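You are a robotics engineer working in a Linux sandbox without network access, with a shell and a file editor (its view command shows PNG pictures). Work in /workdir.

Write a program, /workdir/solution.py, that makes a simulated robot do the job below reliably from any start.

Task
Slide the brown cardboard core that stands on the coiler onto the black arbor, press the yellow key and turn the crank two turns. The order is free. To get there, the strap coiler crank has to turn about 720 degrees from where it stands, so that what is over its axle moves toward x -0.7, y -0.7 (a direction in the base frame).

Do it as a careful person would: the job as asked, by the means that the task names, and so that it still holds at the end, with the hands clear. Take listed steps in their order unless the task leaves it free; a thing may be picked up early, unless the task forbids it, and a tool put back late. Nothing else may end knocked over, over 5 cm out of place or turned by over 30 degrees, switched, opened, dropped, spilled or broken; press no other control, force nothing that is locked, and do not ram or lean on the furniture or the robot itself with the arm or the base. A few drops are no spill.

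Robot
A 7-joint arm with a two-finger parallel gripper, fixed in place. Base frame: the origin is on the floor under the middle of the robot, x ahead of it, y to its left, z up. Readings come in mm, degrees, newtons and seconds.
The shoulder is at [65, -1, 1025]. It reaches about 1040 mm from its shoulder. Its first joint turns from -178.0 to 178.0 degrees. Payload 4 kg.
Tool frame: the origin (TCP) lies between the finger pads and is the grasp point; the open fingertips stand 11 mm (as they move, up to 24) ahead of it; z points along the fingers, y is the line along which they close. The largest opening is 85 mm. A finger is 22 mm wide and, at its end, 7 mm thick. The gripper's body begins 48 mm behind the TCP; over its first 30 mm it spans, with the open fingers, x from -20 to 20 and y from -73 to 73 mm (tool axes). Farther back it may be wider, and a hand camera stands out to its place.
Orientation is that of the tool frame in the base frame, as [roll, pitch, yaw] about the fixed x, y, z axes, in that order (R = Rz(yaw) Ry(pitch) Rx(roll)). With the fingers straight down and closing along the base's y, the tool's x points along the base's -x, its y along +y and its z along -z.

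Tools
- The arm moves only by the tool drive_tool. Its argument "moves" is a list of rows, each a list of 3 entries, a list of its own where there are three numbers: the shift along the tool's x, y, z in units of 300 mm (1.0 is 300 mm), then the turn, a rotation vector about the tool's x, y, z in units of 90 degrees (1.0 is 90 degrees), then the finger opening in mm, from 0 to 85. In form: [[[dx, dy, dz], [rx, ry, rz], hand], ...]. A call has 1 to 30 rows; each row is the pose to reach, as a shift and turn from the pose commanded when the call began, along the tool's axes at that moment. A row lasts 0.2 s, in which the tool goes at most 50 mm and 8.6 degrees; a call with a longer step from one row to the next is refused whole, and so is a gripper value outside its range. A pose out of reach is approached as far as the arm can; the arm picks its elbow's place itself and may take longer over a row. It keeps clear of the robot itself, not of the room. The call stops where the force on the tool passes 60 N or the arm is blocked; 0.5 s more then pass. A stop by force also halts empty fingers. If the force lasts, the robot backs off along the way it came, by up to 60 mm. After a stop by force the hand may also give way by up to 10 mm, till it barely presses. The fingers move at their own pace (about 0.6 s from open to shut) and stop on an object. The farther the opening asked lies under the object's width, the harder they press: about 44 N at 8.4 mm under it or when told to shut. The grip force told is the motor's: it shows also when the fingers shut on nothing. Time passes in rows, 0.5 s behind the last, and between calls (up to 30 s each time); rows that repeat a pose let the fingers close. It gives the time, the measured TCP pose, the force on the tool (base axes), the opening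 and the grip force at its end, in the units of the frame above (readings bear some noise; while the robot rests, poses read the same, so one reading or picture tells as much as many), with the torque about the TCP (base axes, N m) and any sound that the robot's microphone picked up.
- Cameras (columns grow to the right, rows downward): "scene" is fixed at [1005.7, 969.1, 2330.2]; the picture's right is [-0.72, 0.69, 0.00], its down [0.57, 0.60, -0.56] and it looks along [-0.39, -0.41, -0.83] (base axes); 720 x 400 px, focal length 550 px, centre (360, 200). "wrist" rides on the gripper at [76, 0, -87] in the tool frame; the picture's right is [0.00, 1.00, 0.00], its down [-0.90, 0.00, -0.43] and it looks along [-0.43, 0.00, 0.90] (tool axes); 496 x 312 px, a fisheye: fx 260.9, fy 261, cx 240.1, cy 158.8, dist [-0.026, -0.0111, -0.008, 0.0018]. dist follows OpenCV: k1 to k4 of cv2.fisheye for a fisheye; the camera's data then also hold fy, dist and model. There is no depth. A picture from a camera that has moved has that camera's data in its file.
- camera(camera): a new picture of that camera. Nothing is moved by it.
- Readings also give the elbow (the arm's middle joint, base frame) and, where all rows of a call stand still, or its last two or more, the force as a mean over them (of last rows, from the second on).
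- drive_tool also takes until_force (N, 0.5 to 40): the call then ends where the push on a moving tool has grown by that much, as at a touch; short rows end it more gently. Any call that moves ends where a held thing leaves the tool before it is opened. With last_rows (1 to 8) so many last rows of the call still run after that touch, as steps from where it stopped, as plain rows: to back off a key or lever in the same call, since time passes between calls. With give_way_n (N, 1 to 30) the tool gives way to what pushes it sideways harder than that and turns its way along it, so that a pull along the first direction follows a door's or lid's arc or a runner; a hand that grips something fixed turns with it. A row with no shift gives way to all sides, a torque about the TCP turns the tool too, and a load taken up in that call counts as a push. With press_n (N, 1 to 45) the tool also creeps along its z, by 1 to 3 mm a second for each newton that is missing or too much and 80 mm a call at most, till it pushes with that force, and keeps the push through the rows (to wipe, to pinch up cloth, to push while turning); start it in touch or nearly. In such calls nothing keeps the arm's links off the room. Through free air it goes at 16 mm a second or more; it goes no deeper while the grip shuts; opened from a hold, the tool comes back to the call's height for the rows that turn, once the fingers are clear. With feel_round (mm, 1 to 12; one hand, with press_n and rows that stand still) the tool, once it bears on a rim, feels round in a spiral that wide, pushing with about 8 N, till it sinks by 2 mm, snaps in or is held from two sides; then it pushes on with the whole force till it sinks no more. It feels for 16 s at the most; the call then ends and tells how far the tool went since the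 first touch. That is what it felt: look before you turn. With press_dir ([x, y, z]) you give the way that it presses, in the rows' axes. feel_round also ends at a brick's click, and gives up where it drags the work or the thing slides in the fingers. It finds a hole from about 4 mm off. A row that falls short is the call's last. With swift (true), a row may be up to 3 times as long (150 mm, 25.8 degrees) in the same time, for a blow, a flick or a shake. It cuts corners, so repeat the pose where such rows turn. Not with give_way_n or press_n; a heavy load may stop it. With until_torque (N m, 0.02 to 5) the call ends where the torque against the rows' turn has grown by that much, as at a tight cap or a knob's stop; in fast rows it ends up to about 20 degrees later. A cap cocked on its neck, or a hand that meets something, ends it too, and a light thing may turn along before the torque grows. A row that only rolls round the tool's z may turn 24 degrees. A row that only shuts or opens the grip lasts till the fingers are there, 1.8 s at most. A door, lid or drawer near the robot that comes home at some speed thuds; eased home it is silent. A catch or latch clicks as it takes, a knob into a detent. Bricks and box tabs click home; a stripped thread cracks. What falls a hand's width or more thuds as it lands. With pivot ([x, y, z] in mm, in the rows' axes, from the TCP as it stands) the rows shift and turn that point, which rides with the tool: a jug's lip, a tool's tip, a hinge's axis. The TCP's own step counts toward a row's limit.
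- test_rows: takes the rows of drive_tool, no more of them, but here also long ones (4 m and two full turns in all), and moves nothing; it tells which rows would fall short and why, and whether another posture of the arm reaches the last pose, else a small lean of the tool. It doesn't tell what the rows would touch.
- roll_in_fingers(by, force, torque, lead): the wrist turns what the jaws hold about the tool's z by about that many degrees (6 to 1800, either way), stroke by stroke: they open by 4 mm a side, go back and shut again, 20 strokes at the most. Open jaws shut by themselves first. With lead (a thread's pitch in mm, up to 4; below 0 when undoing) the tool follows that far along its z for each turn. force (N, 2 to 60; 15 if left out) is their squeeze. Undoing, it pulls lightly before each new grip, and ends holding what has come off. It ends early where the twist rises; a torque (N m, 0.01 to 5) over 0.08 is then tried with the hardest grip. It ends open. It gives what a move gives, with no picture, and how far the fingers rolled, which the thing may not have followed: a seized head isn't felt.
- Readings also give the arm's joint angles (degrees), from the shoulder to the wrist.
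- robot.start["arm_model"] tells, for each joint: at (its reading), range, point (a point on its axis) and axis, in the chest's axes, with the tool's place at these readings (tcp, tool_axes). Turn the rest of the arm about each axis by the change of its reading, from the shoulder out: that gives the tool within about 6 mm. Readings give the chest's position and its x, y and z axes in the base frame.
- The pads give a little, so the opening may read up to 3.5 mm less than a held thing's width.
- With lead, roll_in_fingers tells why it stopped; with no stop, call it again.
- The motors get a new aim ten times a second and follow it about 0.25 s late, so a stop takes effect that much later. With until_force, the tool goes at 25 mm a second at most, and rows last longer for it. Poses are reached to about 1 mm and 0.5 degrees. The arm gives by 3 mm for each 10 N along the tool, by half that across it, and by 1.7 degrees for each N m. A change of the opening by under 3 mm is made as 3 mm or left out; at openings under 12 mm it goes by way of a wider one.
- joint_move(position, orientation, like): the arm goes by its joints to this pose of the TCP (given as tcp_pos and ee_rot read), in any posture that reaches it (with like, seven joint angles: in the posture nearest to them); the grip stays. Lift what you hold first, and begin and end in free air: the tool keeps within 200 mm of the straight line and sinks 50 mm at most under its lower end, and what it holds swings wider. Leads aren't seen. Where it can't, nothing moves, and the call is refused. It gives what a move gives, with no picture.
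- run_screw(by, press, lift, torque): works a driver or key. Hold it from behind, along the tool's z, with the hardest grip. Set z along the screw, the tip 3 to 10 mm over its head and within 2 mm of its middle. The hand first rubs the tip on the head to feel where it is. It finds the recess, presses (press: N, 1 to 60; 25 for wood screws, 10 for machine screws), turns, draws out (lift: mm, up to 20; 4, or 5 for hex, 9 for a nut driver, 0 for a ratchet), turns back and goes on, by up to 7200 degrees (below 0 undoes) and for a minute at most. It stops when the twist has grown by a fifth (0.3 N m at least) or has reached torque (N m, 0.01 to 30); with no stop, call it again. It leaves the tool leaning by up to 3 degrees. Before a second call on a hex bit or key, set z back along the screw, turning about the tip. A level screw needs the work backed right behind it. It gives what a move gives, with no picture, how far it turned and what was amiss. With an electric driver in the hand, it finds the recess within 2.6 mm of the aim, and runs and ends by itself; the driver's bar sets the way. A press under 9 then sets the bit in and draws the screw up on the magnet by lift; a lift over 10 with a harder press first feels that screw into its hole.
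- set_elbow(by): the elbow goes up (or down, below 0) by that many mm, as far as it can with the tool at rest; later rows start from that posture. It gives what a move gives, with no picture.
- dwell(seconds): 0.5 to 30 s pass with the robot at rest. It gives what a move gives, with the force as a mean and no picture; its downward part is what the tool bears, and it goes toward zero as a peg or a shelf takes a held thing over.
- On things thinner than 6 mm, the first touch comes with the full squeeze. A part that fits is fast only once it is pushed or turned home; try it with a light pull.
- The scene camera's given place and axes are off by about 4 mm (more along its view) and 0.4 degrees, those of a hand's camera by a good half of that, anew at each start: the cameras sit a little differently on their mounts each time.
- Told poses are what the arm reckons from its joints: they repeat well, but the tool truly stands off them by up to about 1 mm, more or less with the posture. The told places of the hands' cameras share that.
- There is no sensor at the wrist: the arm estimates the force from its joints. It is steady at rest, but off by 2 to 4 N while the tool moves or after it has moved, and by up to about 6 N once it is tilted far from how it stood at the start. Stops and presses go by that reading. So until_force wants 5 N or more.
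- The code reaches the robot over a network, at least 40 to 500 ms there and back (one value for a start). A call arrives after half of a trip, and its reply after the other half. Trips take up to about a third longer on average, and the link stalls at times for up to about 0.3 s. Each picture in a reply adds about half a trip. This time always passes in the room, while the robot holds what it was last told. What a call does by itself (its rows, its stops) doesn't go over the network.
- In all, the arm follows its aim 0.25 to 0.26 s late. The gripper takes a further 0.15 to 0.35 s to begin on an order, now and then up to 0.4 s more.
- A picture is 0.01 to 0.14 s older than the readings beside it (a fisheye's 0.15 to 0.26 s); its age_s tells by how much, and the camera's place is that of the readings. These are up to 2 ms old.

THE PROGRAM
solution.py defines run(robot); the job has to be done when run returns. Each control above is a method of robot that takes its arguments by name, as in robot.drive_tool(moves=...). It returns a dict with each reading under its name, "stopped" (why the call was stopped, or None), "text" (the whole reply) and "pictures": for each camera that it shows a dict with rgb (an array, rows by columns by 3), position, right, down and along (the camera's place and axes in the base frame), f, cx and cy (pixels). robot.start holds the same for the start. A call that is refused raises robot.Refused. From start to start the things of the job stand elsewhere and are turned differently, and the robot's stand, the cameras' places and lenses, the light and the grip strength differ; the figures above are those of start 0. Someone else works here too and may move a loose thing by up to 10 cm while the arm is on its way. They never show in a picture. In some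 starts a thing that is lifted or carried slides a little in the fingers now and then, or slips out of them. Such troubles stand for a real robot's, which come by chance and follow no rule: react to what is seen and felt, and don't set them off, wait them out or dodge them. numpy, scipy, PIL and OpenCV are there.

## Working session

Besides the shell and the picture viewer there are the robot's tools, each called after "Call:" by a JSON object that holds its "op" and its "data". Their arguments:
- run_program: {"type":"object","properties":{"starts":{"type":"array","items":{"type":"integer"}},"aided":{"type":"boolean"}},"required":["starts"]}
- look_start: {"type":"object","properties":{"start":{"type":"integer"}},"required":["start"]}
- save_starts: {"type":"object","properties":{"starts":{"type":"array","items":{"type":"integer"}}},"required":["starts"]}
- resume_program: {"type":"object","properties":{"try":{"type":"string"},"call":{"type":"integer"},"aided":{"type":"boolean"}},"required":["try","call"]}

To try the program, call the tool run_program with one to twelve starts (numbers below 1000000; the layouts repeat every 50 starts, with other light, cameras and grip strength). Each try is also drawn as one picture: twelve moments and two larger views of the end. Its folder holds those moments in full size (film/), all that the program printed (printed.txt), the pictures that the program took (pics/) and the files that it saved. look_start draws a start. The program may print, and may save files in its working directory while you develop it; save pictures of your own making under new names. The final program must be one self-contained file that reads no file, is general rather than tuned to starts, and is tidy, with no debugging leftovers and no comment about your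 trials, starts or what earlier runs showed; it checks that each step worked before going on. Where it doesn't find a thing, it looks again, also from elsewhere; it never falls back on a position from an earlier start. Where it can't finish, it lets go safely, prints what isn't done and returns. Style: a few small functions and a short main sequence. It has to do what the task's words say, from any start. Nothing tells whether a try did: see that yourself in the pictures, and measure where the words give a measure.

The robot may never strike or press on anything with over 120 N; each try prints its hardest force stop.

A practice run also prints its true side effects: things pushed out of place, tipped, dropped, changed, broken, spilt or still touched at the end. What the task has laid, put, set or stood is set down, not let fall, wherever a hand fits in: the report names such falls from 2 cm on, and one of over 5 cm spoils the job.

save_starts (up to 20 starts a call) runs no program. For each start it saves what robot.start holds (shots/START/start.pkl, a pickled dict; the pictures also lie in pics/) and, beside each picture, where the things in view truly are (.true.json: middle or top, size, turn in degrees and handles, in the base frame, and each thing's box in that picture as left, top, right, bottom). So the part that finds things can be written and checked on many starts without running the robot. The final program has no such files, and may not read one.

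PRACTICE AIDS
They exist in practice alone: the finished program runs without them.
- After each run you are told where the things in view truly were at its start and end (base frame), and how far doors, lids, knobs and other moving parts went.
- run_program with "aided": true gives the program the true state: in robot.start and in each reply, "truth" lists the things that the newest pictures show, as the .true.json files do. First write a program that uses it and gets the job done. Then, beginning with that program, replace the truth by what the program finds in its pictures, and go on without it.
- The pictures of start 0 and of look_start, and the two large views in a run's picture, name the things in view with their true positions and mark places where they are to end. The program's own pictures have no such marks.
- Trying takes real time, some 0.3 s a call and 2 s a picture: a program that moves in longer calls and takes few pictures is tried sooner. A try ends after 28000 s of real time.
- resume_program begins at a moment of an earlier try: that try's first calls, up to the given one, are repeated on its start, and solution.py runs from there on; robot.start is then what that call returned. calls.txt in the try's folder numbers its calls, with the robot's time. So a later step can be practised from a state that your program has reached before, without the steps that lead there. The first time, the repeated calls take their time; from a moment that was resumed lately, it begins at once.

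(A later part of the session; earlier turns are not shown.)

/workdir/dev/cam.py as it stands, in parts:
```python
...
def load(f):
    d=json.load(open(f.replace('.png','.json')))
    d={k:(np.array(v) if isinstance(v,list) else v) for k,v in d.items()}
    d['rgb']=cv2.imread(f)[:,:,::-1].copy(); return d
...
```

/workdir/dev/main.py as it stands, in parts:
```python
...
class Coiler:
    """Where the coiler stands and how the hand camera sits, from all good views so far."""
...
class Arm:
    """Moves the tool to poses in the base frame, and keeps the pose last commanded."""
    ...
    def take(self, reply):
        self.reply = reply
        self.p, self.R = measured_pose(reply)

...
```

Call:
{"op": "run_program", "data": {"starts": [13312,14413,15514,16615,17716,18817,19918,20019,21120,22221,23322,24423]}}

```text
start 13312: the program ran to its end; ended at 233 s after 120 calls; force stops 0; side effects: none; picture: runs/023_start13312/film.png
truly, at the start (base frame, mm): card core middle [391.0, 479.0, 935.0], turned -7.0 degrees; coiler arbor end top [283.0, 622.0, 857.0], turned -135.0 degrees; strap coiler zero key middle [398.0, 398.0, 825.0], slid to -0.0 (shut 0.0, open 5.0); strap coiler crank middle [646.0, 259.0, 792.0], turned to 0.0 degrees (shut 0.0, open 360.0)
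truly, at the end (base frame, mm): card core middle [283.0, 622.0, 837.0], turned -135.0 degrees; coiler arbor end top [283.0, 622.0, 857.0], turned -135.0 degrees; strap coiler zero key middle [398.0, 398.0, 825.0], slid to -0.0 (shut 0.0, open 5.0); strap coiler crank middle [646.0, 259.0, 792.0], turned to 719.7 degrees (shut 0.0, open 360.0)
truly, parts that move: strap coiler zero key slides from 0 (shut) to 5 (open) mm: -0 at the start, -0 to 4.8 on the way, -0 at the end; strap coiler crank turns from 0 (shut) to 360 (open) degrees: 0 at the start, 0 to 719.7 on the way, 719.7 at the end; strap coiler arbor turns from 0 (shut) to 360 (open) degrees: 0 at the start, 0 to 0 on the way, -0 at the end; strap coiler roll turntable turns from 0 (shut) to 360 (open) degrees: -0 at the start, -0 to 582.5 on the way, 582.5 at the end

start 14413: the program ran to its end; ended at 231 s after 117 calls; force stops 0; side effects: none; picture: runs/023_start14413/film.png
truly, at the start (base frame, mm): card core middle [499.0, 367.0, 935.0], turned 129.0 degrees; coiler arbor end top [283.0, 622.0, 857.0], turned -135.0 degrees; strap coiler zero key middle [398.0, 398.0, 825.0], slid to -0.0 (shut 0.0, open 5.0); strap coiler crank middle [646.0, 259.0, 792.0], turned to 0.0 degrees (shut 0.0, open 360.0); strap coiler arbor middle [327.0, 579.0, 840.0], turned to 0.0 degrees (shut 0.0, open 360.0)
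truly, at the end (base frame, mm): card core middle [282.0, 622.0, 837.0], turned 45.0 degrees; coiler arbor end top [283.0, 622.0, 857.0], turned -135.0 degrees; strap coiler zero key middle [398.0, 398.0, 825.0], slid to -0.0 (shut 0.0, open 5.0); strap coiler crank middle [647.0, 259.0, 792.0], turned to 720.9 degrees (shut 0.0, open 360.0)
truly, parts that move: strap coiler zero key slides from 0 (shut) to 5 (open) mm: -0 at the start, -0 to 5 on the way, -0 at the end; strap coiler crank turns from 0 (shut) to 360 (open) degrees: 0 at the start, 0 to 720.9 on the way, 720.9 at the end; strap coiler arbor turns from 0 (shut) to 360 (open) degrees: 0 at the start, 0 to 0 on the way, -0 at the end; strap coiler roll turntable turns from 0 (shut) to 360 (open) degrees: -0 at the start, -0 to 582.8 on the way, 582.8 at the end

start 15514: the program ran to its end; ended at 223 s after 120 calls; force stops 0; side effects: none; picture: runs/023_start15514/film.png
truly, at the start (base frame, mm): card core middle [765.0, -32.0, 935.0], turned -110.0 degrees; coiler arbor end top [740.0, 190.0, 857.0], turned 180.0 degrees; strap coiler zero key middle [663.0, -50.0, 825.0], slid to -0.0 (shut 0.0, open 5.0); strap coiler crank middle [740.0, -324.0, 792.0], turned to 0.0 degrees (shut 0.0, open 360.0)
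truly, at the end (base frame, mm): card core middle [740.0, 190.0, 837.0], turned -180.0 degrees; coiler arbor end top [740.0, 190.0, 857.0], turned 180.0 degrees; strap coiler zero key middle [663.0, -50.0, 825.0], slid to -0.0 (shut 0.0, open 5.0); strap coiler crank middle [740.0, -324.0, 792.0], turned to 720.3 degrees (shut 0.0, open 360.0)
truly, parts that move: strap coiler zero key slides from 0 (shut) to 5 (open) mm: -0 at the start, -0 to 5 on the way, -0 at the end; strap coiler crank turns from 0 (shut) to 360 (open) degrees: 0 at the start, 0 to 720.3 on the way, 720.3 at the end; strap coiler arbor turns from 0 (shut) to 360 (open) degrees: 0 at the start, 0 to 0 on the way, -0 at the end; strap coiler roll turntable turns from 0 (shut) to 360 (open) degrees: -0 at the start, -0 to 586.2 on the way, 586.2 at the end

start 16615: the program ran to its end; ended at 253 s after 117 calls; force stops 0; side effects: none; picture: runs/023_start16615/film.png
truly, at the start (base frame, mm): card core middle [459.0, 486.0, 935.0], turned 151.0 degrees; coiler arbor end top [248.0, 658.0, 857.0], turned -135.0 degrees; strap coiler zero key middle [363.0, 433.0, 825.0], slid to -0.0 (shut 0.0, open 5.0); strap coiler crank middle [611.0, 294.0, 792.0], turned to 0.0 degrees (shut 0.0, open 360.0)
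truly, at the end (base frame, mm): card core middle [247.0, 658.0, 837.0], turned 45.0 degrees; coiler arbor end top [248.0, 658.0, 857.0], turned -135.0 degrees; strap coiler zero key middle [363.0, 433.0, 825.0], slid to -0.0 (shut 0.0, open 5.0); strap coiler crank middle [610.0, 294.0, 792.0], turned to 719.3 degrees (shut 0.0, open 360.0)
truly, parts that move: strap coiler zero key slides from 0 (shut) to 5 (open) mm: -0 at the start, -0 to 4.8 on the way, -0 at the end; strap coiler crank turns from 0 (shut) to 360 (open) degrees: 0 at the start, -0.1 to 719.3 on the way, 719.3 at the end; strap coiler arbor turns from 0 (shut) to 360 (open) degrees: 0 at the start, 0 to 0 on the way, -0 at the end; strap coiler roll turntable turns from 0 (shut) to 360 (open) degrees: -0 at the start, -0 to 583.3 on the way, 583.3 at the end

start 17716: the program ran to its end; ended at 229 s after 120 calls; force stops 0; side effects: none; picture: runs/023_start17716/film.png
truly, at the start (base frame, mm): card core middle [559.0, 433.0, 935.0], turned -95.0 degrees; coiler arbor end top [318.0, 728.0, 857.0], turned -135.0 degrees; strap coiler zero key middle [434.0, 504.0, 825.0], slid to -0.0 (shut 0.0, open 5.0); strap coiler crank middle [681.0, 365.0, 792.0], turned to 0.0 degrees (shut 0.0, open 360.0)
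truly, at the end (base frame, mm): card core middle [318.0, 728.0, 837.0], turned -135.0 degrees; coiler arbor end top [318.0, 728.0, 857.0], turned -135.0 degrees; strap coiler zero key middle [434.0, 504.0, 825.0], slid to -0.0 (shut 0.0, open 5.0); strap coiler crank middle [682.0, 366.0, 792.0], turned to 721.2 degrees (shut 0.0, open 360.0)
truly, parts that move: strap coiler zero key slides from 0 (shut) to 5 (open) mm: -0 at the start, -0 to 5 on the way, -0 at the end; strap coiler crank turns from 0 (shut) to 360 (open) degrees: 0 at the start, 0 to 721.2 on the way, 721.2 at the end; strap coiler arbor turns from 0 (shut) to 360 (open) degrees: 0 at the start, 0 to 0 on the way, -0 at the end; strap coiler roll turntable turns from 0 (shut) to 360 (open) degrees: -0 at the start, -0 to 590.1 on the way, 590.1 at the end

start 18817: the program ran to its end; ended at 268 s after 120 calls; force stops 0; side effects: none; picture: runs/023_start18817/film.png
truly, at the start (base frame, mm): card core middle [482.0, 484.0, 935.0], turned 88.0 degrees; coiler arbor end top [318.0, 658.0, 857.0], turned -135.0 degrees; strap coiler zero key middle [434.0, 433.0, 825.0], slid to -0.0 (shut 0.0, open 5.0); strap coiler crank middle [681.0, 294.0, 792.0], turned to 0.0 degrees (shut 0.0, open 360.0)
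truly, at the end (base frame, mm): card core middle [310.0, 667.0, 837.0], turned 45.0 degrees; coiler arbor end top [318.0, 658.0, 857.0], turned -135.0 degrees; strap coiler zero key middle [434.0, 433.0, 825.0], slid to -0.0 (shut 0.0, open 5.0); strap coiler crank middle [680.0, 293.0, 792.0], turned to 718.3 degrees (shut 0.0, open 360.0)
truly, parts that move: strap coiler zero key slides from 0 (shut) to 5 (open) mm: -0 at the start, -0 to 5 on the way, -0 at the end; strap coiler crank turns from 0 (shut) to 360 (open) degrees: 0 at the start, -0.1 to 718.3 on the way, 718.3 at the end; strap coiler arbor turns from 0 (shut) to 360 (open) degrees: 0 at the start, 0 to 0 on the way, -0 at the end; strap coiler roll turntable turns from 0 (shut) to 360 (open) degrees: -0 at the start, -0 to 583.4 on the way, 583.4 at the end

start 19918: the program ran to its end; ended at 247 s after 120 calls; force stops 0; side effects: none; picture: runs/023_start19918/film.png
truly, at the start (base frame, mm): card core middle [538.0, 500.0, 935.0], turned -143.0 degrees; coiler arbor end top [389.0, 658.0, 857.0], turned -135.0 degrees; strap coiler zero key middle [504.0, 433.0, 825.0], slid to -0.0 (shut 0.0, open 5.0); strap coiler crank middle [752.0, 294.0, 792.0], turned to 0.0 degrees (shut 0.0, open 360.0)
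truly, at the end (base frame, mm): card core middle [385.0, 661.0, 837.0], turned -135.0 degrees; coiler arbor end top [389.0, 658.0, 857.0], turned -135.0 degrees; strap coiler zero key middle [504.0, 433.0, 825.0], slid to -0.0 (shut 0.0, open 5.0); strap coiler crank middle [752.0, 295.0, 792.0], turned to 720.6 degrees (shut 0.0, open 360.0)
truly, parts that move: strap coiler zero key slides from 0 (shut) to 5 (open) mm: -0 at the start, -0 to 5 on the way, -0 at the end; strap coiler crank turns from 0 (shut) to 360 (open) degrees: 0 at the start, 0 to 720.6 on the way, 720.6 at the end; strap coiler arbor turns from 0 (shut) to 360 (open) degrees: 0 at the start, 0 to 0 on the way, -0 at the end; strap coiler roll turntable turns from 0 (shut) to 360 (open) degrees: -0 at the start, -0 to 580.9 on the way, 580.9 at the end

start 20019: the program ran to its end; ended at 221 s after 120 calls; force stops 0; side effects: none; picture: runs/023_start20019/film.png
truly, at the start (base frame, mm): card core middle [426.0, 420.0, 935.0], turned 147.0 degrees; coiler arbor end top [318.0, 587.0, 857.0], turned -135.0 degrees; strap coiler zero key middle [433.0, 363.0, 825.0], slid to -0.0 (shut 0.0, open 5.0); strap coiler crank middle [681.0, 224.0, 792.0], turned to 0.0 degrees (shut 0.0, open 360.0); strap coiler arbor middle [362.0, 543.0, 840.0], turned to 0.0 degrees (shut 0.0, open 360.0)
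truly, at the end (base frame, mm): card core middle [317.0, 589.0, 837.0], turned 45.0 degrees; coiler arbor end top [318.0, 587.0, 857.0], turned -135.0 degrees; strap coiler zero key middle [433.0, 363.0, 825.0], slid to -0.0 (shut 0.0, open 5.0); strap coiler crank middle [682.0, 225.0, 792.0], turned to 721.7 degrees (shut 0.0, open 360.0)
truly, parts that move: strap coiler zero key slides from 0 (shut) to 5 (open) mm: -0 at the start, -0 to 4.7 on the way, -0 at the end; strap coiler crank turns from 0 (shut) to 360 (open) degrees: 0 at the start, 0 to 721.7 on the way, 721.7 at the end; strap coiler arbor turns from 0 (shut) to 360 (open) degrees: 0 at the start, 0 to 0 on the way, -0 at the end; strap coiler roll turntable turns from 0 (shut) to 360 (open) degrees: -0 at the start, -0 to 581.5 on the way, 581.5 at the end

start 21120: the program ran to its end; ended at 251 s after 120 calls; force stops 0; side effects: none; picture: runs/023_start21120/film.png
truly, at the start (base frame, mm): card core middle [740.0, -78.0, 935.0], turned 132.0 degrees; coiler arbor end top [740.0, 190.0, 857.0], turned 180.0 degrees; strap coiler zero key middle [663.0, -50.0, 825.0], slid to -0.0 (shut 0.0, open 5.0); strap coiler crank middle [740.0, -324.0, 792.0], turned to 0.0 degrees (shut 0.0, open 360.0)
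truly, at the end (base frame, mm): card core middle [740.0, 201.0, 837.0], turned 0.0 degrees; coiler arbor end top [740.0, 190.0, 857.0], turned 180.0 degrees; strap coiler zero key middle [663.0, -50.0, 825.0], slid to -0.0 (shut 0.0, open 5.0); strap coiler crank middle [741.0, -324.0, 792.0], turned to 720.9 degrees (shut 0.0, open 360.0)
truly, parts that move: strap coiler zero key slides from 0 (shut) to 5 (open) mm: -0 at the start, -0 to 5 on the way, -0 at the end; strap coiler crank turns from 0 (shut) to 360 (open) degrees: 0 at the start, -0.1 to 720.9 on the way, 720.9 at the end; strap coiler arbor turns from 0 (shut) to 360 (open) degrees: 0 at the start, 0 to 0 on the way, -0 at the end; strap coiler roll turntable turns from 0 (shut) to 360 (open) degrees: -0 at the start, -0 to 584.3 on the way, 584.3 at the end

start 22221: the program ran to its end; ended at 227 s after 120 calls; force stops 0; side effects: none; picture: runs/023_start22221/film.png
truly, at the start (base frame, mm): card core middle [617.0, 374.0, 935.0], turned -37.0 degrees; coiler arbor end top [354.0, 693.0, 857.0], turned -135.0 degrees; strap coiler zero key middle [469.0, 469.0, 825.0], slid to -0.0 (shut 0.0, open 5.0); strap coiler crank middle [717.0, 330.0, 792.0], turned to 0.0 degrees (shut 0.0, open 360.0)
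truly, at the end (base frame, mm): card core middle [353.0, 694.0, 837.0], turned -135.0 degrees; coiler arbor end top [354.0, 693.0, 857.0], turned -135.0 degrees; strap coiler zero key middle [469.0, 469.0, 825.0], slid to -0.0 (shut 0.0, open 5.0); strap coiler crank middle [718.0, 331.0, 792.0], turned to 722.0 degrees (shut 0.0, open 360.0)
truly, parts that move: strap coiler zero key slides from 0 (shut) to 5 (open) mm: -0 at the start, -0 to 5 on the way, -0 at the end; strap coiler crank turns from 0 (shut) to 360 (open) degrees: 0 at the start, 0 to 722 on the way, 722 at the end; strap coiler arbor turns from 0 (shut) to 360 (open) degrees: 0 at the start, 0 to 0 on the way, -0 at the end; strap coiler roll turntable turns from 0 (shut) to 360 (open) degrees: -0 at the start, -0 to 589.6 on the way, 589.6 at the end

start 23322: the program ran to its end; ended at 232 s after 120 calls; force stops 0; side effects: none; picture: runs/023_start23322/film.png
truly, at the start (base frame, mm): card core middle [573.0, 468.0, 935.0], turned -166.0 degrees; coiler arbor end top [318.0, 728.0, 857.0], turned -135.0 degrees; strap coiler zero key middle [434.0, 504.0, 825.0], slid to -0.0 (shut 0.0, open 5.0); strap coiler crank middle [681.0, 365.0, 792.0], turned to 0.0 degrees (shut 0.0, open 360.0)
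truly, at the end (base frame, mm): card core middle [318.0, 729.0, 837.0], turned -135.0 degrees; coiler arbor end top [318.0, 728.0, 857.0], turned -135.0 degrees; strap coiler zero key middle [434.0, 504.0, 825.0], slid to -0.0 (shut 0.0, open 5.0); strap coiler crank middle [681.0, 365.0, 792.0], turned to 719.5 degrees (shut 0.0, open 360.0)
truly, parts that move: strap coiler zero key slides from 0 (shut) to 5 (open) mm: -0 at the start, -0 to 5 on the way, -0 at the end; strap coiler crank turns from 0 (shut) to 360 (open) degrees: 0 at the start, 0 to 719.5 on the way, 719.5 at the end; strap coiler arbor turns from 0 (shut) to 360 (open) degrees: 0 at the start, 0 to 0 on the way, -0 at the end; strap coiler roll turntable turns from 0 (shut) to 360 (open) degrees: -0 at the start, -0 to 585.9 on the way, 585.9 at the end

start 24423: the program ran to its end; ended at 269 s after 120 calls; force stops 0; side effects: none; picture: runs/023_start24423/film.png
truly, at the start (base frame, mm): card core middle [493.0, 456.0, 935.0], turned 159.0 degrees; coiler arbor end top [283.0, 693.0, 857.0], turned -135.0 degrees; strap coiler zero key middle [398.0, 469.0, 825.0], slid to -0.0 (shut 0.0, open 5.0); strap coiler crank middle [646.0, 330.0, 792.0], turned to 0.0 degrees (shut 0.0, open 360.0); strap coiler arbor middle [326.0, 649.0, 840.0], turned to 0.0 degrees (shut 0.0, open 360.0)
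truly, at the end (base frame, mm): card core middle [282.0, 693.0, 837.0], turned 45.0 degrees; coiler arbor end top [283.0, 693.0, 857.0], turned -135.0 degrees; strap coiler zero key middle [398.0, 469.0, 825.0], slid to -0.0 (shut 0.0, open 5.0); strap coiler crank middle [646.0, 330.0, 792.0], turned to 720.8 degrees (shut 0.0, open 360.0)
truly, parts that move: strap coiler zero key slides from 0 (shut) to 5 (open) mm: -0 at the start, -0 to 5 on the way, -0 at the end; strap coiler crank turns from 0 (shut) to 360 (open) degrees: 0 at the start, 0 to 720.8 on the way, 720.8 at the end; strap coiler arbor turns from 0 (shut) to 360 (open) degrees: 0 at the start, 0 to 0 on the way, -0 at the end; strap coiler roll turntable turns from 0 (shut) to 360 (open) degrees: -0 at the start, -0 to 584.1 on the way, 584.1 at the end
```

```bash
cd /workdir && cat runs/02[123]_start*/printed.txt | head
```

```text
(no output)
```

```bash
cd /workdir && grep -h -A1 "STOP.*click" runs/01[6-9]_start*/dbg.txt | grep -v '^--' | cut -c1-230 | head -24; python3 - <<'E'
from PIL import Image
W=Image.new('RGB',(1280,400))
import glob
for k,s in enumerate(['21120','18817']):
    W.paste(Image.open(sorted(glob.glob(f'runs/023_start{s}/film/*'))[-1]),(640*k,0))
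W.save('dev/zend.png')
E
```

```text
STOP ['force: [-3.2, 0.8, 1.9]', 'heard: click', "stopped in row 14: the force on the tool changed by as much as was asked; the commanded pose now lies on the row's line, as far along as the tool got"]
key True [-76.9 232.2 -15. ]
STOP ['force: [1.2, -6.6, 1.0]', 'heard: click', "stopped in row 15: the force on the tool changed by as much as was asked; the commanded pose now lies on the row's line, as far along as the tool got"]
key True [-77.1 232.5 -14.6]
STOP ['force: [-2.1, -2.2, 1.1]', 'heard: click', "stopped in row 15: the force on the tool changed by as much as was asked; the commanded pose now lies on the row's line, as far along as the tool got"]
key True [-75.8 231.5 -15. ]
STOP ['force: [-2.7, -3.2, -0.1]', 'heard: click', "stopped in row 14: the force on the tool changed by as much as was asked; the commanded pose now lies on the row's line, as far along as the tool got"]
key True [-77.1 232.1 -15. ]
STOP ['force: [-1.6, -6.0, 1.6]', 'heard: click', "stopped in row 15: the force on the tool changed by as much as was asked; the commanded pose now lies on the row's line, as far along as the tool got"]
key True [-78.  230.7 -14.5]
STOP ['force: [-3.3, -4.3, -2.0]', 'heard: click', "stopped in row 14: the force on the tool changed by as much as was asked; the commanded pose now lies on the row's line, as far along as the tool got"]
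key True [-77.1 233.3 -14. ]
STOP ['force: [-2.4, -3.0, -1.5]', 'heard: click', "stopped in row 14: the force on the tool changed by as much as was asked; the commanded pose now lies on the row's line, as far along as the tool got"]
key True [-77.5 232.7 -14.5]
STOP ['force: [-4.9, -4.8, -1.5]', 'heard: click', "stopped in row 14: the force on the tool changed by as much as was asked; the commanded pose now lies on the row's line, as far along as the tool got"]
key True [-77.5 231.5 -15.2]
STOP ['force: [-1.3, -6.9, 0.4]', 'heard: click', "stopped in row 15: the force on the tool changed by as much as was asked; the commanded pose now lies on the row's line, as far along as the tool got"]
key True [-76.7 233.4 -15.1]
STOP ['force: [-1.7, -2.9, 0.4]', 'heard: click', "stopped in row 15: the force on the tool changed by as much as was asked; the commanded pose now lies on the row's line, as far along as the tool got"]
key True [-76.9 232.  -14.7]
```

View /workdir/dev/zend.png

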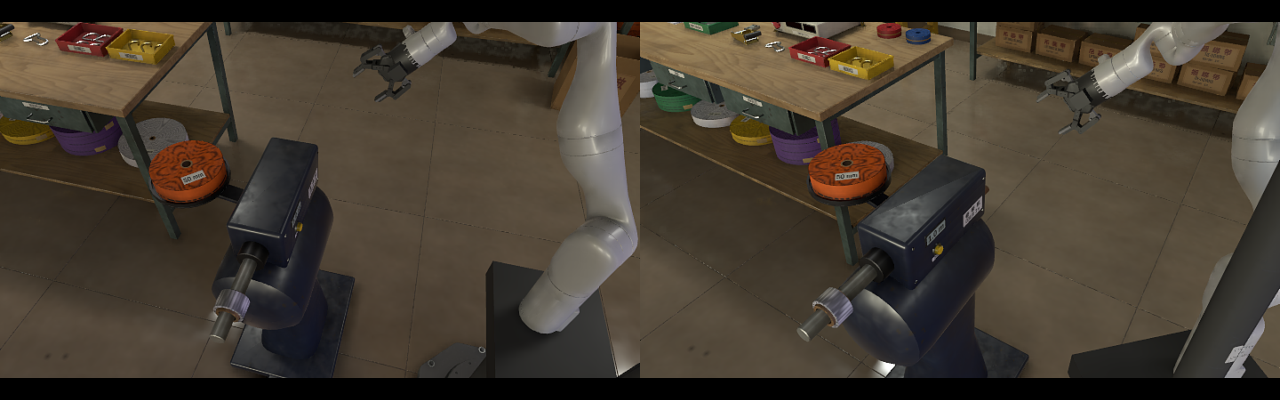

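```bash
cd /workdir && python3 - <<'E'
from PIL import Image
import glob
W=Image.new('RGB',(1488,936))
for r,s in enumerate(['20019','13312','16615']):
    f=sorted(glob.glob(f'runs/023_start{s}/pics/*wrist.png'))
    print(s,[x[-13:-10] for x in f])
    for k,x in enumerate(f[-3:]):
        W.paste(Image.open(x).convert('RGB'),(496*k,312*r))
W.save('dev/zkey.png')
W=Image.new('RGB',(1500,750))
for r,s in enumerate(['20019','13312','16615']):
    f=sorted(glob.glob(f'runs/023_start{s}/film/*'))
    print([x.split('/')[-1] for x in f])
E
```

```text
20019 ['000', '005', '010', '013', '017', '027', '030', '039', '049', '056', '148']
13312 ['000', '005', '010', '013', '017', '027', '031', '039', '049', '056', '148']
16615 ['000', '005', '010', '014', '018', '029', '038', '047', '055', '145']
['00_0s.png', '01_25s.png', '02_38s.png', '03_58s.png', '04_75s.png', '05_94s.png', '06_106s.png', '07_126s.png', '08_148s.png', '09_177s.png', '10_198s.png', '11_221s.png']
['00_0s.png', '01_28s.png', '02_41s.png', '03_62s.png', '04_79s.png', '05_98s.png', '06_110s.png', '07_132s.png', '08_157s.png', '09_185s.png', '10_206s.png', '11_233s.png']
['00_0s.png', '01_23s.png', '02_39s.png', '03_56s.png', '04_76s.png', '05_97s.png', '06_117s.png', '07_142s.png', '08_167s.png', '09_189s.png', '10_225s.png', '11_253s.png']
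```

View /workdir/dev/zkey.png

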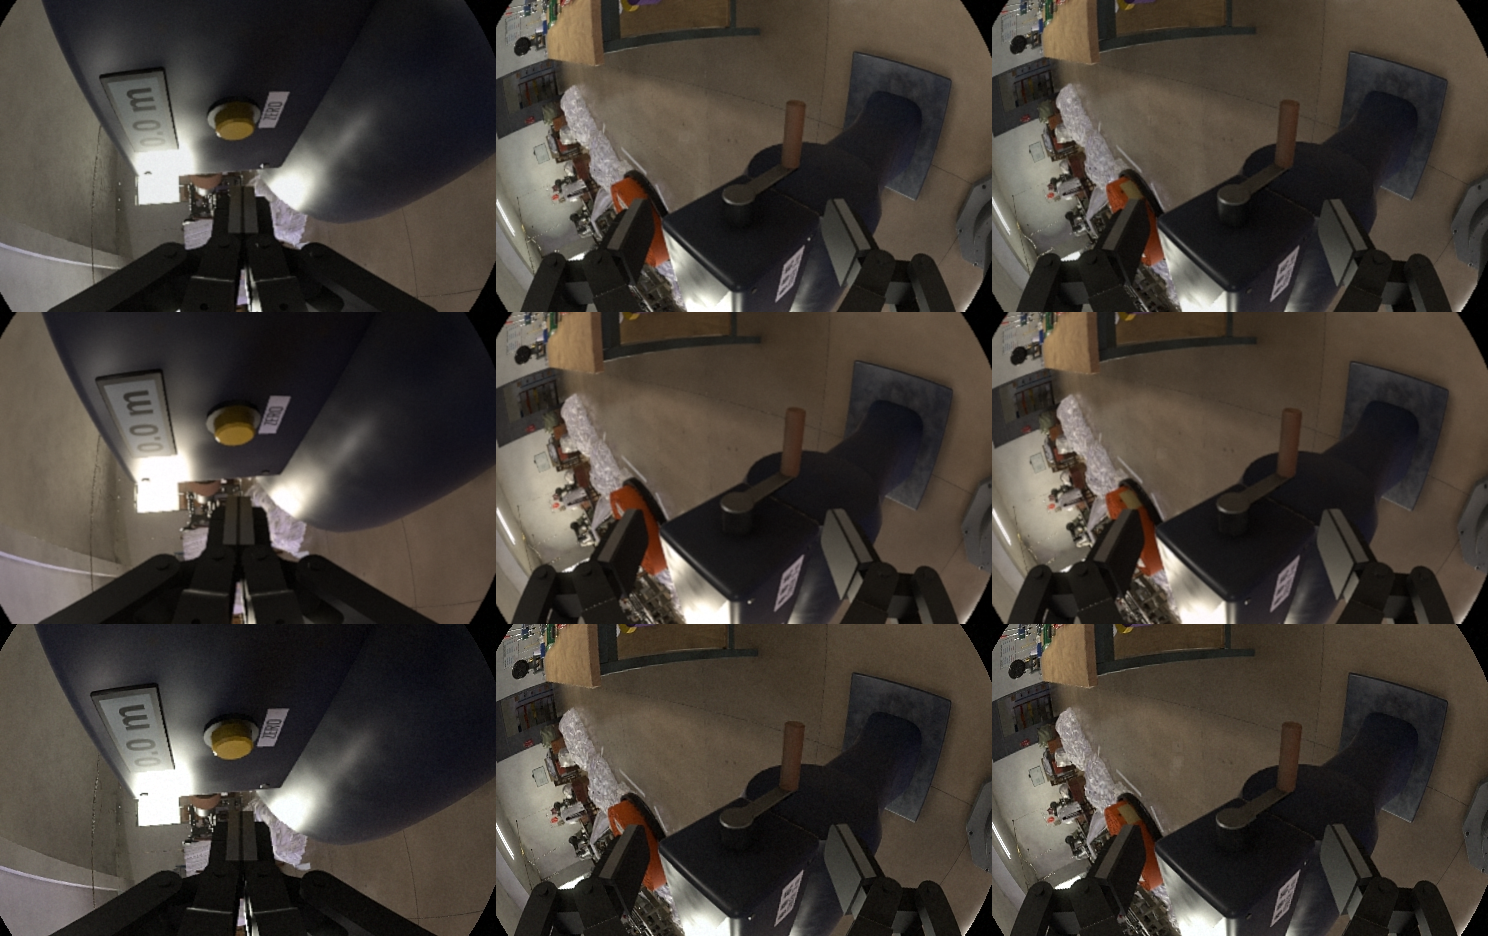

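```bash
cd /workdir && cp solution.py dev/final_v1.py && sed -n 33,46p runs/023_start20019/calls.txt | awk '{printf "%s:%s %s; ", $1,$2,$4}'; cat > solution.py <<'E'
import numpy as np
from scipy.spatial.transform import Rotation
def run(robot):
    s=robot.start
    R=Rotation.from_euler('xyz',s['ee_rot'],degrees=True).as_matrix()
    d=R.T@np.array([.7071,.7071,0]); u=np.array([.7071,.7071,0])
    p0=np.array(s['tcp_pos'])
    def mv(mm,**k):
        r=robot.drive_tool(moves=[[(d*mm/300).tolist(),[0,0,0],0]]*2,**k)
        print(round((np.array(r['tcp_pos'])-p0)@u,1),np.round(r['force'],1),'click' in r['text'],r['stopped'])
        return r
    mv(24)
    for k in range(16):
        r=mv(1.5)
        if np.linalg.norm(r['force'])>48: break
    mv(-30)
E
```

```text
33:58.4 drive_tool; 34:64.5 joint_move; 35:65.4 drive_tool; 36:67.2 drive_tool; 37:69.2 drive_tool; 38:69.9 drive_tool; 39:70.0 camera; 40:74.2 drive_tool; 41:75.2 drive_tool; 42:77.0 drive_tool; 43:78.9 drive_tool; 44:79.7 drive_tool; 45:79.8 camera; 46:81.5 drive_tool; 
```

Call:
{"op": "resume_program", "data": {"try": "023_start20019", "call": 39}}

```text
start 20019: the program ran to its end; ended at 88 s after 18 calls; force stops 0; side effects: none; picture: runs/024_start20019/film.png
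truly, at the start (base frame, mm): card core middle [426.0, 420.0, 935.0], turned 147.0 degrees; coiler arbor end top [318.0, 587.0, 857.0], turned -135.0 degrees; strap coiler zero key middle [433.0, 363.0, 825.0], slid to -0.0 (shut 0.0, open 5.0); strap coiler crank middle [681.0, 224.0, 792.0], turned to 0.0 degrees (shut 0.0, open 360.0); strap coiler arbor middle [362.0, 543.0, 840.0], turned to 0.0 degrees (shut 0.0, open 360.0)
truly, at the end (base frame, mm): card core middle [316.0, 589.0, 837.0], turned 45.0 degrees; coiler arbor end top [318.0, 587.0, 857.0], turned -135.0 degrees; strap coiler zero key middle [433.0, 363.0, 825.0], slid to -0.0 (shut 0.0, open 5.0); strap coiler crank middle [681.0, 224.0, 792.0], turned to -0.0 degrees (shut 0.0, open 360.0); strap coiler arbor middle [362.0, 543.0, 840.0], turned to -0.0 degrees (shut 0.0, open 360.0); strap coiler roll turntable middle [714.0, 544.0, 852.0], turned to -0.0 degrees (shut 0.0, open 360.0); tape roll middle [714.0, 544.0, 877.0], turned 45.0 degrees
truly, parts that move: strap coiler zero key slides from 0 (shut) to 5 (open) mm: -0 at the start, -0 to 5 on the way, -0 at the end; strap coiler crank turns from 0 (shut) to 360 (open) degrees: 0 at the start, 0 to 0 on the way, -0 at the end; strap coiler arbor turns from 0 (shut) to 360 (open) degrees: 0 at the start, 0 to 0 on the way, -0 at the end; strap coiler roll turntable turns from 0 (shut) to 360 (open) degrees: -0 at the start, -0 to -0 on the way, -0 at the end
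24.0 [ 0.4 -0.3 -1.4] False None
25.5 [ 0.3 -0.1 -1.9] False None
26.9 [ 0.9  0.1 -1.7] False None
28.3 [ 0.9  0.3 -1.4] False None
29.8 [ 0.1 -0.4 -1.8] False None
31.3 [-1.  -0.9 -1.7] False None
32.4 [-2.  -1.7 -1. ] False None
33.0 [-2.7 -2.4 -0.9] True None
34.7 [-3.6 -3.7 -0.9] False None
34.8 [-5.2 -5.6 -0.5] False None
34.9 [-6.8 -7.6 -0.1] False None
35.0 [ -9.9 -11.3   0.7] False None
35.0 [-11.4 -13.2   1.1] False None
35.1 [-13.  -15.1   1.4] False None
35.2 [-16.9 -17.8   2.2] False None
35.2 [-18.3 -19.7   2.6] False None
35.1 [-21.3 -23.4   3.4] False None
18.5 [ 0.   0.  -1.7] False None
```

```bash
cd /workdir && cat > dev/inject2.py <<'E'

_run=run; _follow=Arm.follow; _refine=Coiler.refine; _grip=Arm.grip; _go=Arm.go; _ca=crank_angle; _ct=core_on_top
ST=dict(n=0,k=0,done=False)
def run(robot):
    mode=MODES.get(round(robot.start['tcp_pos'][2],1)); print('MODE',mode)
    g=globals()
    if mode=='find':
        def refine(self,view,wide=False):
            ST['n']+=1
            return False if ST['n']<=2 else _refine(self,view,wide)
        Coiler.refine=refine
        def ct(v,c):
            ST['k']+=1
            return None if ST['k']<=2 else _ct(v,c)
        g['core_on_top']=ct
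        g['turn_crank']=lambda *a:None
    if mode=='crank':
        g['mount_core']=lambda *a:None
        def follow(self,poses,**kw):
            if self.opening==0 and len(poses)==7 and not kw and self.reply['gripper_width']>15:
                ST['n']+=1
                if ST['n'] in (3,7,11): _follow(self,poses[:4]); self.take(self.reply); return False
            return _follow(self,poses,**kw)
        Arm.follow=follow
        def go(self,p,R=None,step=40,**kw):
            if kw.get('until_force')==35: return _go(self,(p+2*self.p)/3,R,step,**kw)
            return _go(self,p,R,step,**kw)
        Arm.go=go
        def ca(v,c):
            ST['k']+=1
            return None if ST['k'] in (1,2,4) else _ca(v,c)
        g['crank_angle']=ca
    if mode=='blind':
        g['core_on_top']=lambda *a:None
    _run(robot)
E
python3 - <<'E'
import pickle
m={'3':'find','14':'find','5':'crank','12':'crank','7':'blind'}
M={round(pickle.load(open(f'shots/{s}/start.pkl','rb'))['tcp_pos'][2],1):v for s,v in m.items()}
assert len(M)==len(m)
open('solution.py','w').write(open('dev/main.py').read()+f'\nMODES={M}\n'+open('dev/inject2.py').read())
E
```

```text
(no output)
```

Call:
{"op": "run_program", "data": {"starts": [3,14,5,12,7], "aided": true}}

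```text
start 3: the program ran to its end; ended at 128 s after 68 calls; force stops 0; side effects: none; picture: runs/025_start3/film.png
truly, at the start (base frame, mm): card core middle [424.0, 532.0, 935.0], turned -37.0 degrees; coiler arbor end top [318.0, 658.0, 857.0], turned -135.0 degrees; strap coiler zero key middle [433.0, 433.0, 825.0], slid to -0.0 (shut 0.0, open 5.0); strap coiler crank middle [681.0, 294.0, 792.0], turned to 0.0 degrees (shut 0.0, open 360.0)
truly, at the end (base frame, mm): card core middle [307.0, 668.0, 837.0], turned -135.0 degrees; coiler arbor end top [318.0, 658.0, 857.0], turned -135.0 degrees; strap coiler zero key middle [433.0, 433.0, 825.0], slid to -0.0 (shut 0.0, open 5.0); strap coiler crank middle [681.0, 294.0, 792.0], turned to -0.0 degrees (shut 0.0, open 360.0); strap coiler arbor middle [362.0, 614.0, 840.0], turned to -0.0 degrees (shut 0.0, open 360.0); tape roll middle [714.0, 615.0, 877.0], turned 45.0 degrees; strap coiler roll turntable middle [714.0, 615.0, 852.0], turned to -0.0 degrees (shut 0.0, open 360.0)
truly, parts that move: strap coiler zero key slides from 0 (shut) to 5 (open) mm: -0 at the start, -0 to 5 on the way, -0 at the end; strap coiler crank turns from 0 (shut) to 360 (open) degrees: 0 at the start, 0 to 0 on the way, -0 at the end; strap coiler arbor turns from 0 (shut) to 360 (open) degrees: 0 at the start, 0 to 0 on the way, -0 at the end; strap coiler roll turntable turns from 0 (shut) to 360 (open) degrees: -0 at the start, -0 to -0 on the way, -0 at the end
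MODE find

start 14: the program ran to its end; ended at 115 s after 66 calls; force stops 0; side effects: none; picture: runs/025_start14/film.png
truly, at the start (base frame, mm): card core middle [765.0, -32.0, 935.0], turned -110.0 degrees; coiler arbor end top [740.0, 190.0, 857.0], turned 180.0 degrees; strap coiler zero key middle [663.0, -50.0, 825.0], slid to -0.0 (shut 0.0, open 5.0); strap coiler crank middle [740.0, -324.0, 792.0], turned to 0.0 degrees (shut 0.0, open 360.0)
truly, at the end (base frame, mm): card core middle [741.0, 190.0, 837.0], turned 180.0 degrees; coiler arbor end top [740.0, 190.0, 857.0], turned 180.0 degrees; strap coiler zero key middle [663.0, -50.0, 825.0], slid to -0.0 (shut 0.0, open 5.0); strap coiler crank middle [740.0, -324.0, 792.0], turned to -0.0 degrees (shut 0.0, open 360.0); strap coiler arbor middle [740.0, 128.0, 840.0], turned to -0.0 degrees (shut 0.0, open 360.0); tape roll middle [990.0, -120.0, 877.0], turned 0.0 degrees; strap coiler roll turntable middle [990.0, -120.0, 852.0], turned to -0.0 degrees (shut 0.0, open 360.0)
truly, parts that move: strap coiler zero key slides from 0 (shut) to 5 (open) mm: -0 at the start, -0 to 4.9 on the way, -0 at the end; strap coiler crank turns from 0 (shut) to 360 (open) degrees: 0 at the start, 0 to 0 on the way, -0 at the end; strap coiler arbor turns from 0 (shut) to 360 (open) degrees: 0 at the start, 0 to 0 on the way, -0 at the end; strap coiler roll turntable turns from 0 (shut) to 360 (open) degrees: -0 at the start, -0 to -0 on the way, -0 at the end
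MODE find

start 5: the program ran to its end; ended at 268 s after 127 calls; force stops 0; side effects: none; picture: runs/025_start5/film.png
truly, at the start (base frame, mm): card core middle [418.0, 590.0, 935.0], turned -172.0 degrees; coiler arbor end top [318.0, 728.0, 857.0], turned -135.0 degrees; strap coiler zero key middle [434.0, 504.0, 825.0], slid to -0.0 (shut 0.0, open 5.0); strap coiler crank middle [681.0, 365.0, 792.0], turned to 0.0 degrees (shut 0.0, open 360.0)
truly, at the end (base frame, mm): card core middle [418.0, 590.0, 935.0], turned -172.0 degrees; coiler arbor end top [318.0, 728.0, 857.0], turned -135.0 degrees; strap coiler zero key middle [434.0, 504.0, 825.0], slid to -0.0 (shut 0.0, open 5.0); strap coiler crank middle [681.0, 364.0, 792.0], turned to 718.8 degrees (shut 0.0, open 360.0)
truly, parts that move: strap coiler zero key slides from 0 (shut) to 5 (open) mm: -0 at the start, -0 to 5 on the way, -0 at the end; strap coiler crank turns from 0 (shut) to 360 (open) degrees: 0 at the start, 0 to 718.8 on the way, 718.8 at the end; strap coiler arbor turns from 0 (shut) to 360 (open) degrees: 0 at the start, 0 to 0 on the way, 0 at the end; strap coiler roll turntable turns from 0 (shut) to 360 (open) degrees: -0 at the start, -0 to -0 on the way, -0 at the end
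MODE crank

start 12: the program ran to its end; ended at 214 s after 127 calls; force stops 0; side effects: none; picture: runs/025_start12/film.png
truly, at the start (base frame, mm): card core middle [391.0, 479.0, 935.0], turned -7.0 degrees; coiler arbor end top [283.0, 622.0, 857.0], turned -135.0 degrees; strap coiler zero key middle [398.0, 398.0, 825.0], slid to -0.0 (shut 0.0, open 5.0); strap coiler crank middle [646.0, 259.0, 792.0], turned to 0.0 degrees (shut 0.0, open 360.0); strap coiler arbor middle [327.0, 579.0, 840.0], turned to 0.0 degrees (shut 0.0, open 360.0)
truly, at the end (base frame, mm): card core middle [391.0, 479.0, 935.0], turned -7.0 degrees; coiler arbor end top [283.0, 622.0, 857.0], turned -135.0 degrees; strap coiler zero key middle [398.0, 398.0, 825.0], slid to -0.0 (shut 0.0, open 5.0); strap coiler crank middle [645.0, 258.0, 792.0], turned to 719.0 degrees (shut 0.0, open 360.0)
truly, parts that move: strap coiler zero key slides from 0 (shut) to 5 (open) mm: -0 at the start, -0 to 5 on the way, -0 at the end; strap coiler crank turns from 0 (shut) to 360 (open) degrees: 0 at the start, 0 to 719 on the way, 719 at the end; strap coiler arbor turns from 0 (shut) to 360 (open) degrees: 0 at the start, 0 to 0 on the way, 0 at the end; strap coiler roll turntable turns from 0 (shut) to 360 (open) degrees: -0 at the start, -0 to -0 on the way, -0 at the end
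MODE crank

start 7: the program ran to its end; ended at 223 s after 107 calls; force stops 0; side effects: none; picture: runs/025_start7/film.png
truly, at the start (base frame, mm): card core middle [577.0, 349.0, 935.0], turned 5.0 degrees; coiler arbor end top [354.0, 622.0, 857.0], turned -135.0 degrees; strap coiler zero key middle [469.0, 398.0, 825.0], slid to -0.0 (shut 0.0, open 5.0); strap coiler crank middle [717.0, 259.0, 792.0], turned to 0.0 degrees (shut 0.0, open 360.0)
truly, at the end (base frame, mm): card core middle [577.0, 349.0, 935.0], turned 5.0 degrees; coiler arbor end top [354.0, 622.0, 857.0], turned -135.0 degrees; strap coiler zero key middle [469.0, 398.0, 825.0], slid to -0.0 (shut 0.0, open 5.0); strap coiler crank middle [716.0, 258.0, 792.0], turned to 719.1 degrees (shut 0.0, open 360.0)
truly, parts that move: strap coiler zero key slides from 0 (shut) to 5 (open) mm: -0 at the start, -0 to 5 on the way, -0 at the end; strap coiler crank turns from 0 (shut) to 360 (open) degrees: 0 at the start, 0 to 719.1 on the way, 719.1 at the end; strap coiler arbor turns from 0 (shut) to 360 (open) degrees: 0 at the start, 0 to 0 on the way, 0 at the end; strap coiler roll turntable turns from 0 (shut) to 360 (open) degrees: -0 at the start, -0 to -0 on the way, -0 at the end
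MODE blind
Not done: put the core on the arbor (the core is not to be seen on the coiler).
```

```bash
cd /workdir && cp dev/final_v1.py solution.py && for d in runs/025_start*; do echo $d; grep -h "^crank\|^key\|REFUSED\|on arbor\|^STOP" <(tr ';' '\n' < $d/dbg.txt) | cut -c1-150; done
```

```text
runs/025_start12
key False [-93.1 231.9 -15. ]
STOP ['force: [-5.9, -2.7, 2.1]', 'heard: click', "stopped in row 15: the force on the tool changed by as much as was asked
key True [-77.2 231.3 -14.9]
crank 359.28057231842104 474.63613272323056 473.63809497896125
crank 359.28057231842104 634.3529838154836 633.7827651962283
crank 359.28057231842104 789.8084483854091 789.5918670159551
crank 359.28057231842104 1078.4600202386805 1078.0193967775197
runs/025_start14
on arbor 471.472594526018
STOP ['force: [-4.5, 0.3, 1.8]', 'heard: click', "stopped in row 14: the force on the tool changed by as much as was asked
key True [-77.3 231.6 -15.7]
runs/025_start3
on arbor 487.8550652798744
REFUSED
STOP ['force: [-3.7, -6.0, 1.8]', 'heard: click', "stopped in row 15: the force on the tool changed by as much as was asked
key True [-77.4 231.7 -15.3]
runs/025_start5
key False [-93.1 232.4 -15. ]
STOP ['force: [-4.9, 0.9, 3.1]', 'heard: click', "stopped in row 15: the force on the tool changed by as much as was asked
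key True [-78.1 231.4 -15.6]
crank 359.18142992435924 474.76573043355376 473.92218558191627
crank 359.18142992435924 634.0076568440151 633.0687114954278
crank 359.18142992435924 791.8955022723936 791.7545013023258
crank 359.18142992435924 1078.7910392726246 1077.833332767977
runs/025_start7
STOP ['force: [-1.5, -2.7, 1.8]', 'heard: click', "stopped in row 14: the force on the tool changed by as much as was asked
key True [-77.9 232.4 -14.5]
crank 359.6862138552733 1079.8341277818563 1078.6349827140682
```

```bash
cd /workdir && cmp solution.py dev/final_v1.py && cmp solution.py runs/023_start20019/solution.py && echo same; grep -n -i "dbg\|MODES\|truth\|open(\|pickle\|trial" solution.py; python3 - <<'E'
import ast
src=open('solution.py').read(); t=ast.parse(src)
names={n.id for n in ast.walk(t) if isinstance(n,ast.Name) and isinstance(n.ctx,ast.Load)}|{n.attr for n in ast.walk(t) if isinstance(n,ast.Attribute)}
defs={n.name for n in ast.walk(t) if isinstance(n,(ast.FunctionDef,ast.ClassDef))}|{n.id for n in ast.walk(t) if isinstance(n,ast.Name) and isinstance(n.ctx,ast.Store)}
print('unused:',defs-names)
print('longest:',sorted(((n.end_lineno-n.lineno+1,n.name) for n in ast.walk(t) if isinstance(n,ast.FunctionDef)),reverse=True)[:5])
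E
sed -n 1,36p solution.py
```

```text
same
unused: {'run', '__init__', '_'}
longest: [(22, 'line_up'), (21, 'fit'), (20, 'press_key'), (19, 'seat_core'), (19, 'rough_pose')]
"""Puts the cardboard core on the coiler's arbor, presses the yellow key and turns the crank twice.

Things are found by fitting their shapes to the edges in the hand camera's pictures.
"""
import cv2
import numpy as np
from scipy import ndimage
from scipy.spatial.transform import Rotation

X, Y, Z = np.eye(3)

# The coiler's shape (mm). Its frame has the origin on the axle at the crank's end of the head,
# x from the key's face to the back, y along the axle toward the arbor and z up.
AXLE_HEIGHT = 840
HEAD_MIDDLE, HEAD_HALF, HEAD_ROUND = 167 * Y, np.array([70, 165, 70]), 12
KEY, TAPE_ROLL = np.array([-83, 232, -15]), np.array([250, 162, 50])
LABELS = [(-70.5, 25.5, 118, -43.5, 0.5), (-72, 197.5, 268.5, 20, 47.5), (-70.5, 214, 250.5, -44.5, -32.5)]
COLLAR, ARBOR, KEY_CAP = (332 * Y, 371 * Y, 33), (371 * Y, 560 * Y, 17), (KEY + 13 * X, KEY, 10.5)
HANDLE, HANDLE_GRIP = (np.array([0, -32, -95]), np.array([0, -118, -95]), 12), np.array([0, -88, -95])
CORE_OUTER, CORE_INNER, CORE_HALF = 25.9, 19.9, 25
CORE_READY, CORE_SEAT = 622, 473  # y of the core's middle before the arbor's tip, and on the arbor

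OPEN, CORE_GRIP, HANDLE_OPEN = 85, 48, 50  # a harder grip would squash the core's bore
LEAN = 18  # degrees by which the fingers lean out of the core's cross-section
SLOPE = 28  # degrees by which the hand comes down to the arbor
CAMERA_ROOM = 15  # mm that the hand camera needs before its lens
GOOD_MATCH = 0.5  # share of a shape's edge points that must lie on edges in the picture
MOUNT_SPREAD = [2, 2, 4, 0.2, 0.2, 0.2]  # mm and degrees that the hand camera may sit off its given place

# Joints 2 to 7 of the postures with the wrist bent down, bent up, and bent sideways.
WRIST_DOWN, WRIST_UP, WRIST_ASIDE = [10, 0, 90, 0, 50, 0], [30, 0, 110, 60, -50, -20], [30, 0, 100, -80, 50, 50]


class Failed(Exception):
    """A step can't be finished."""
```

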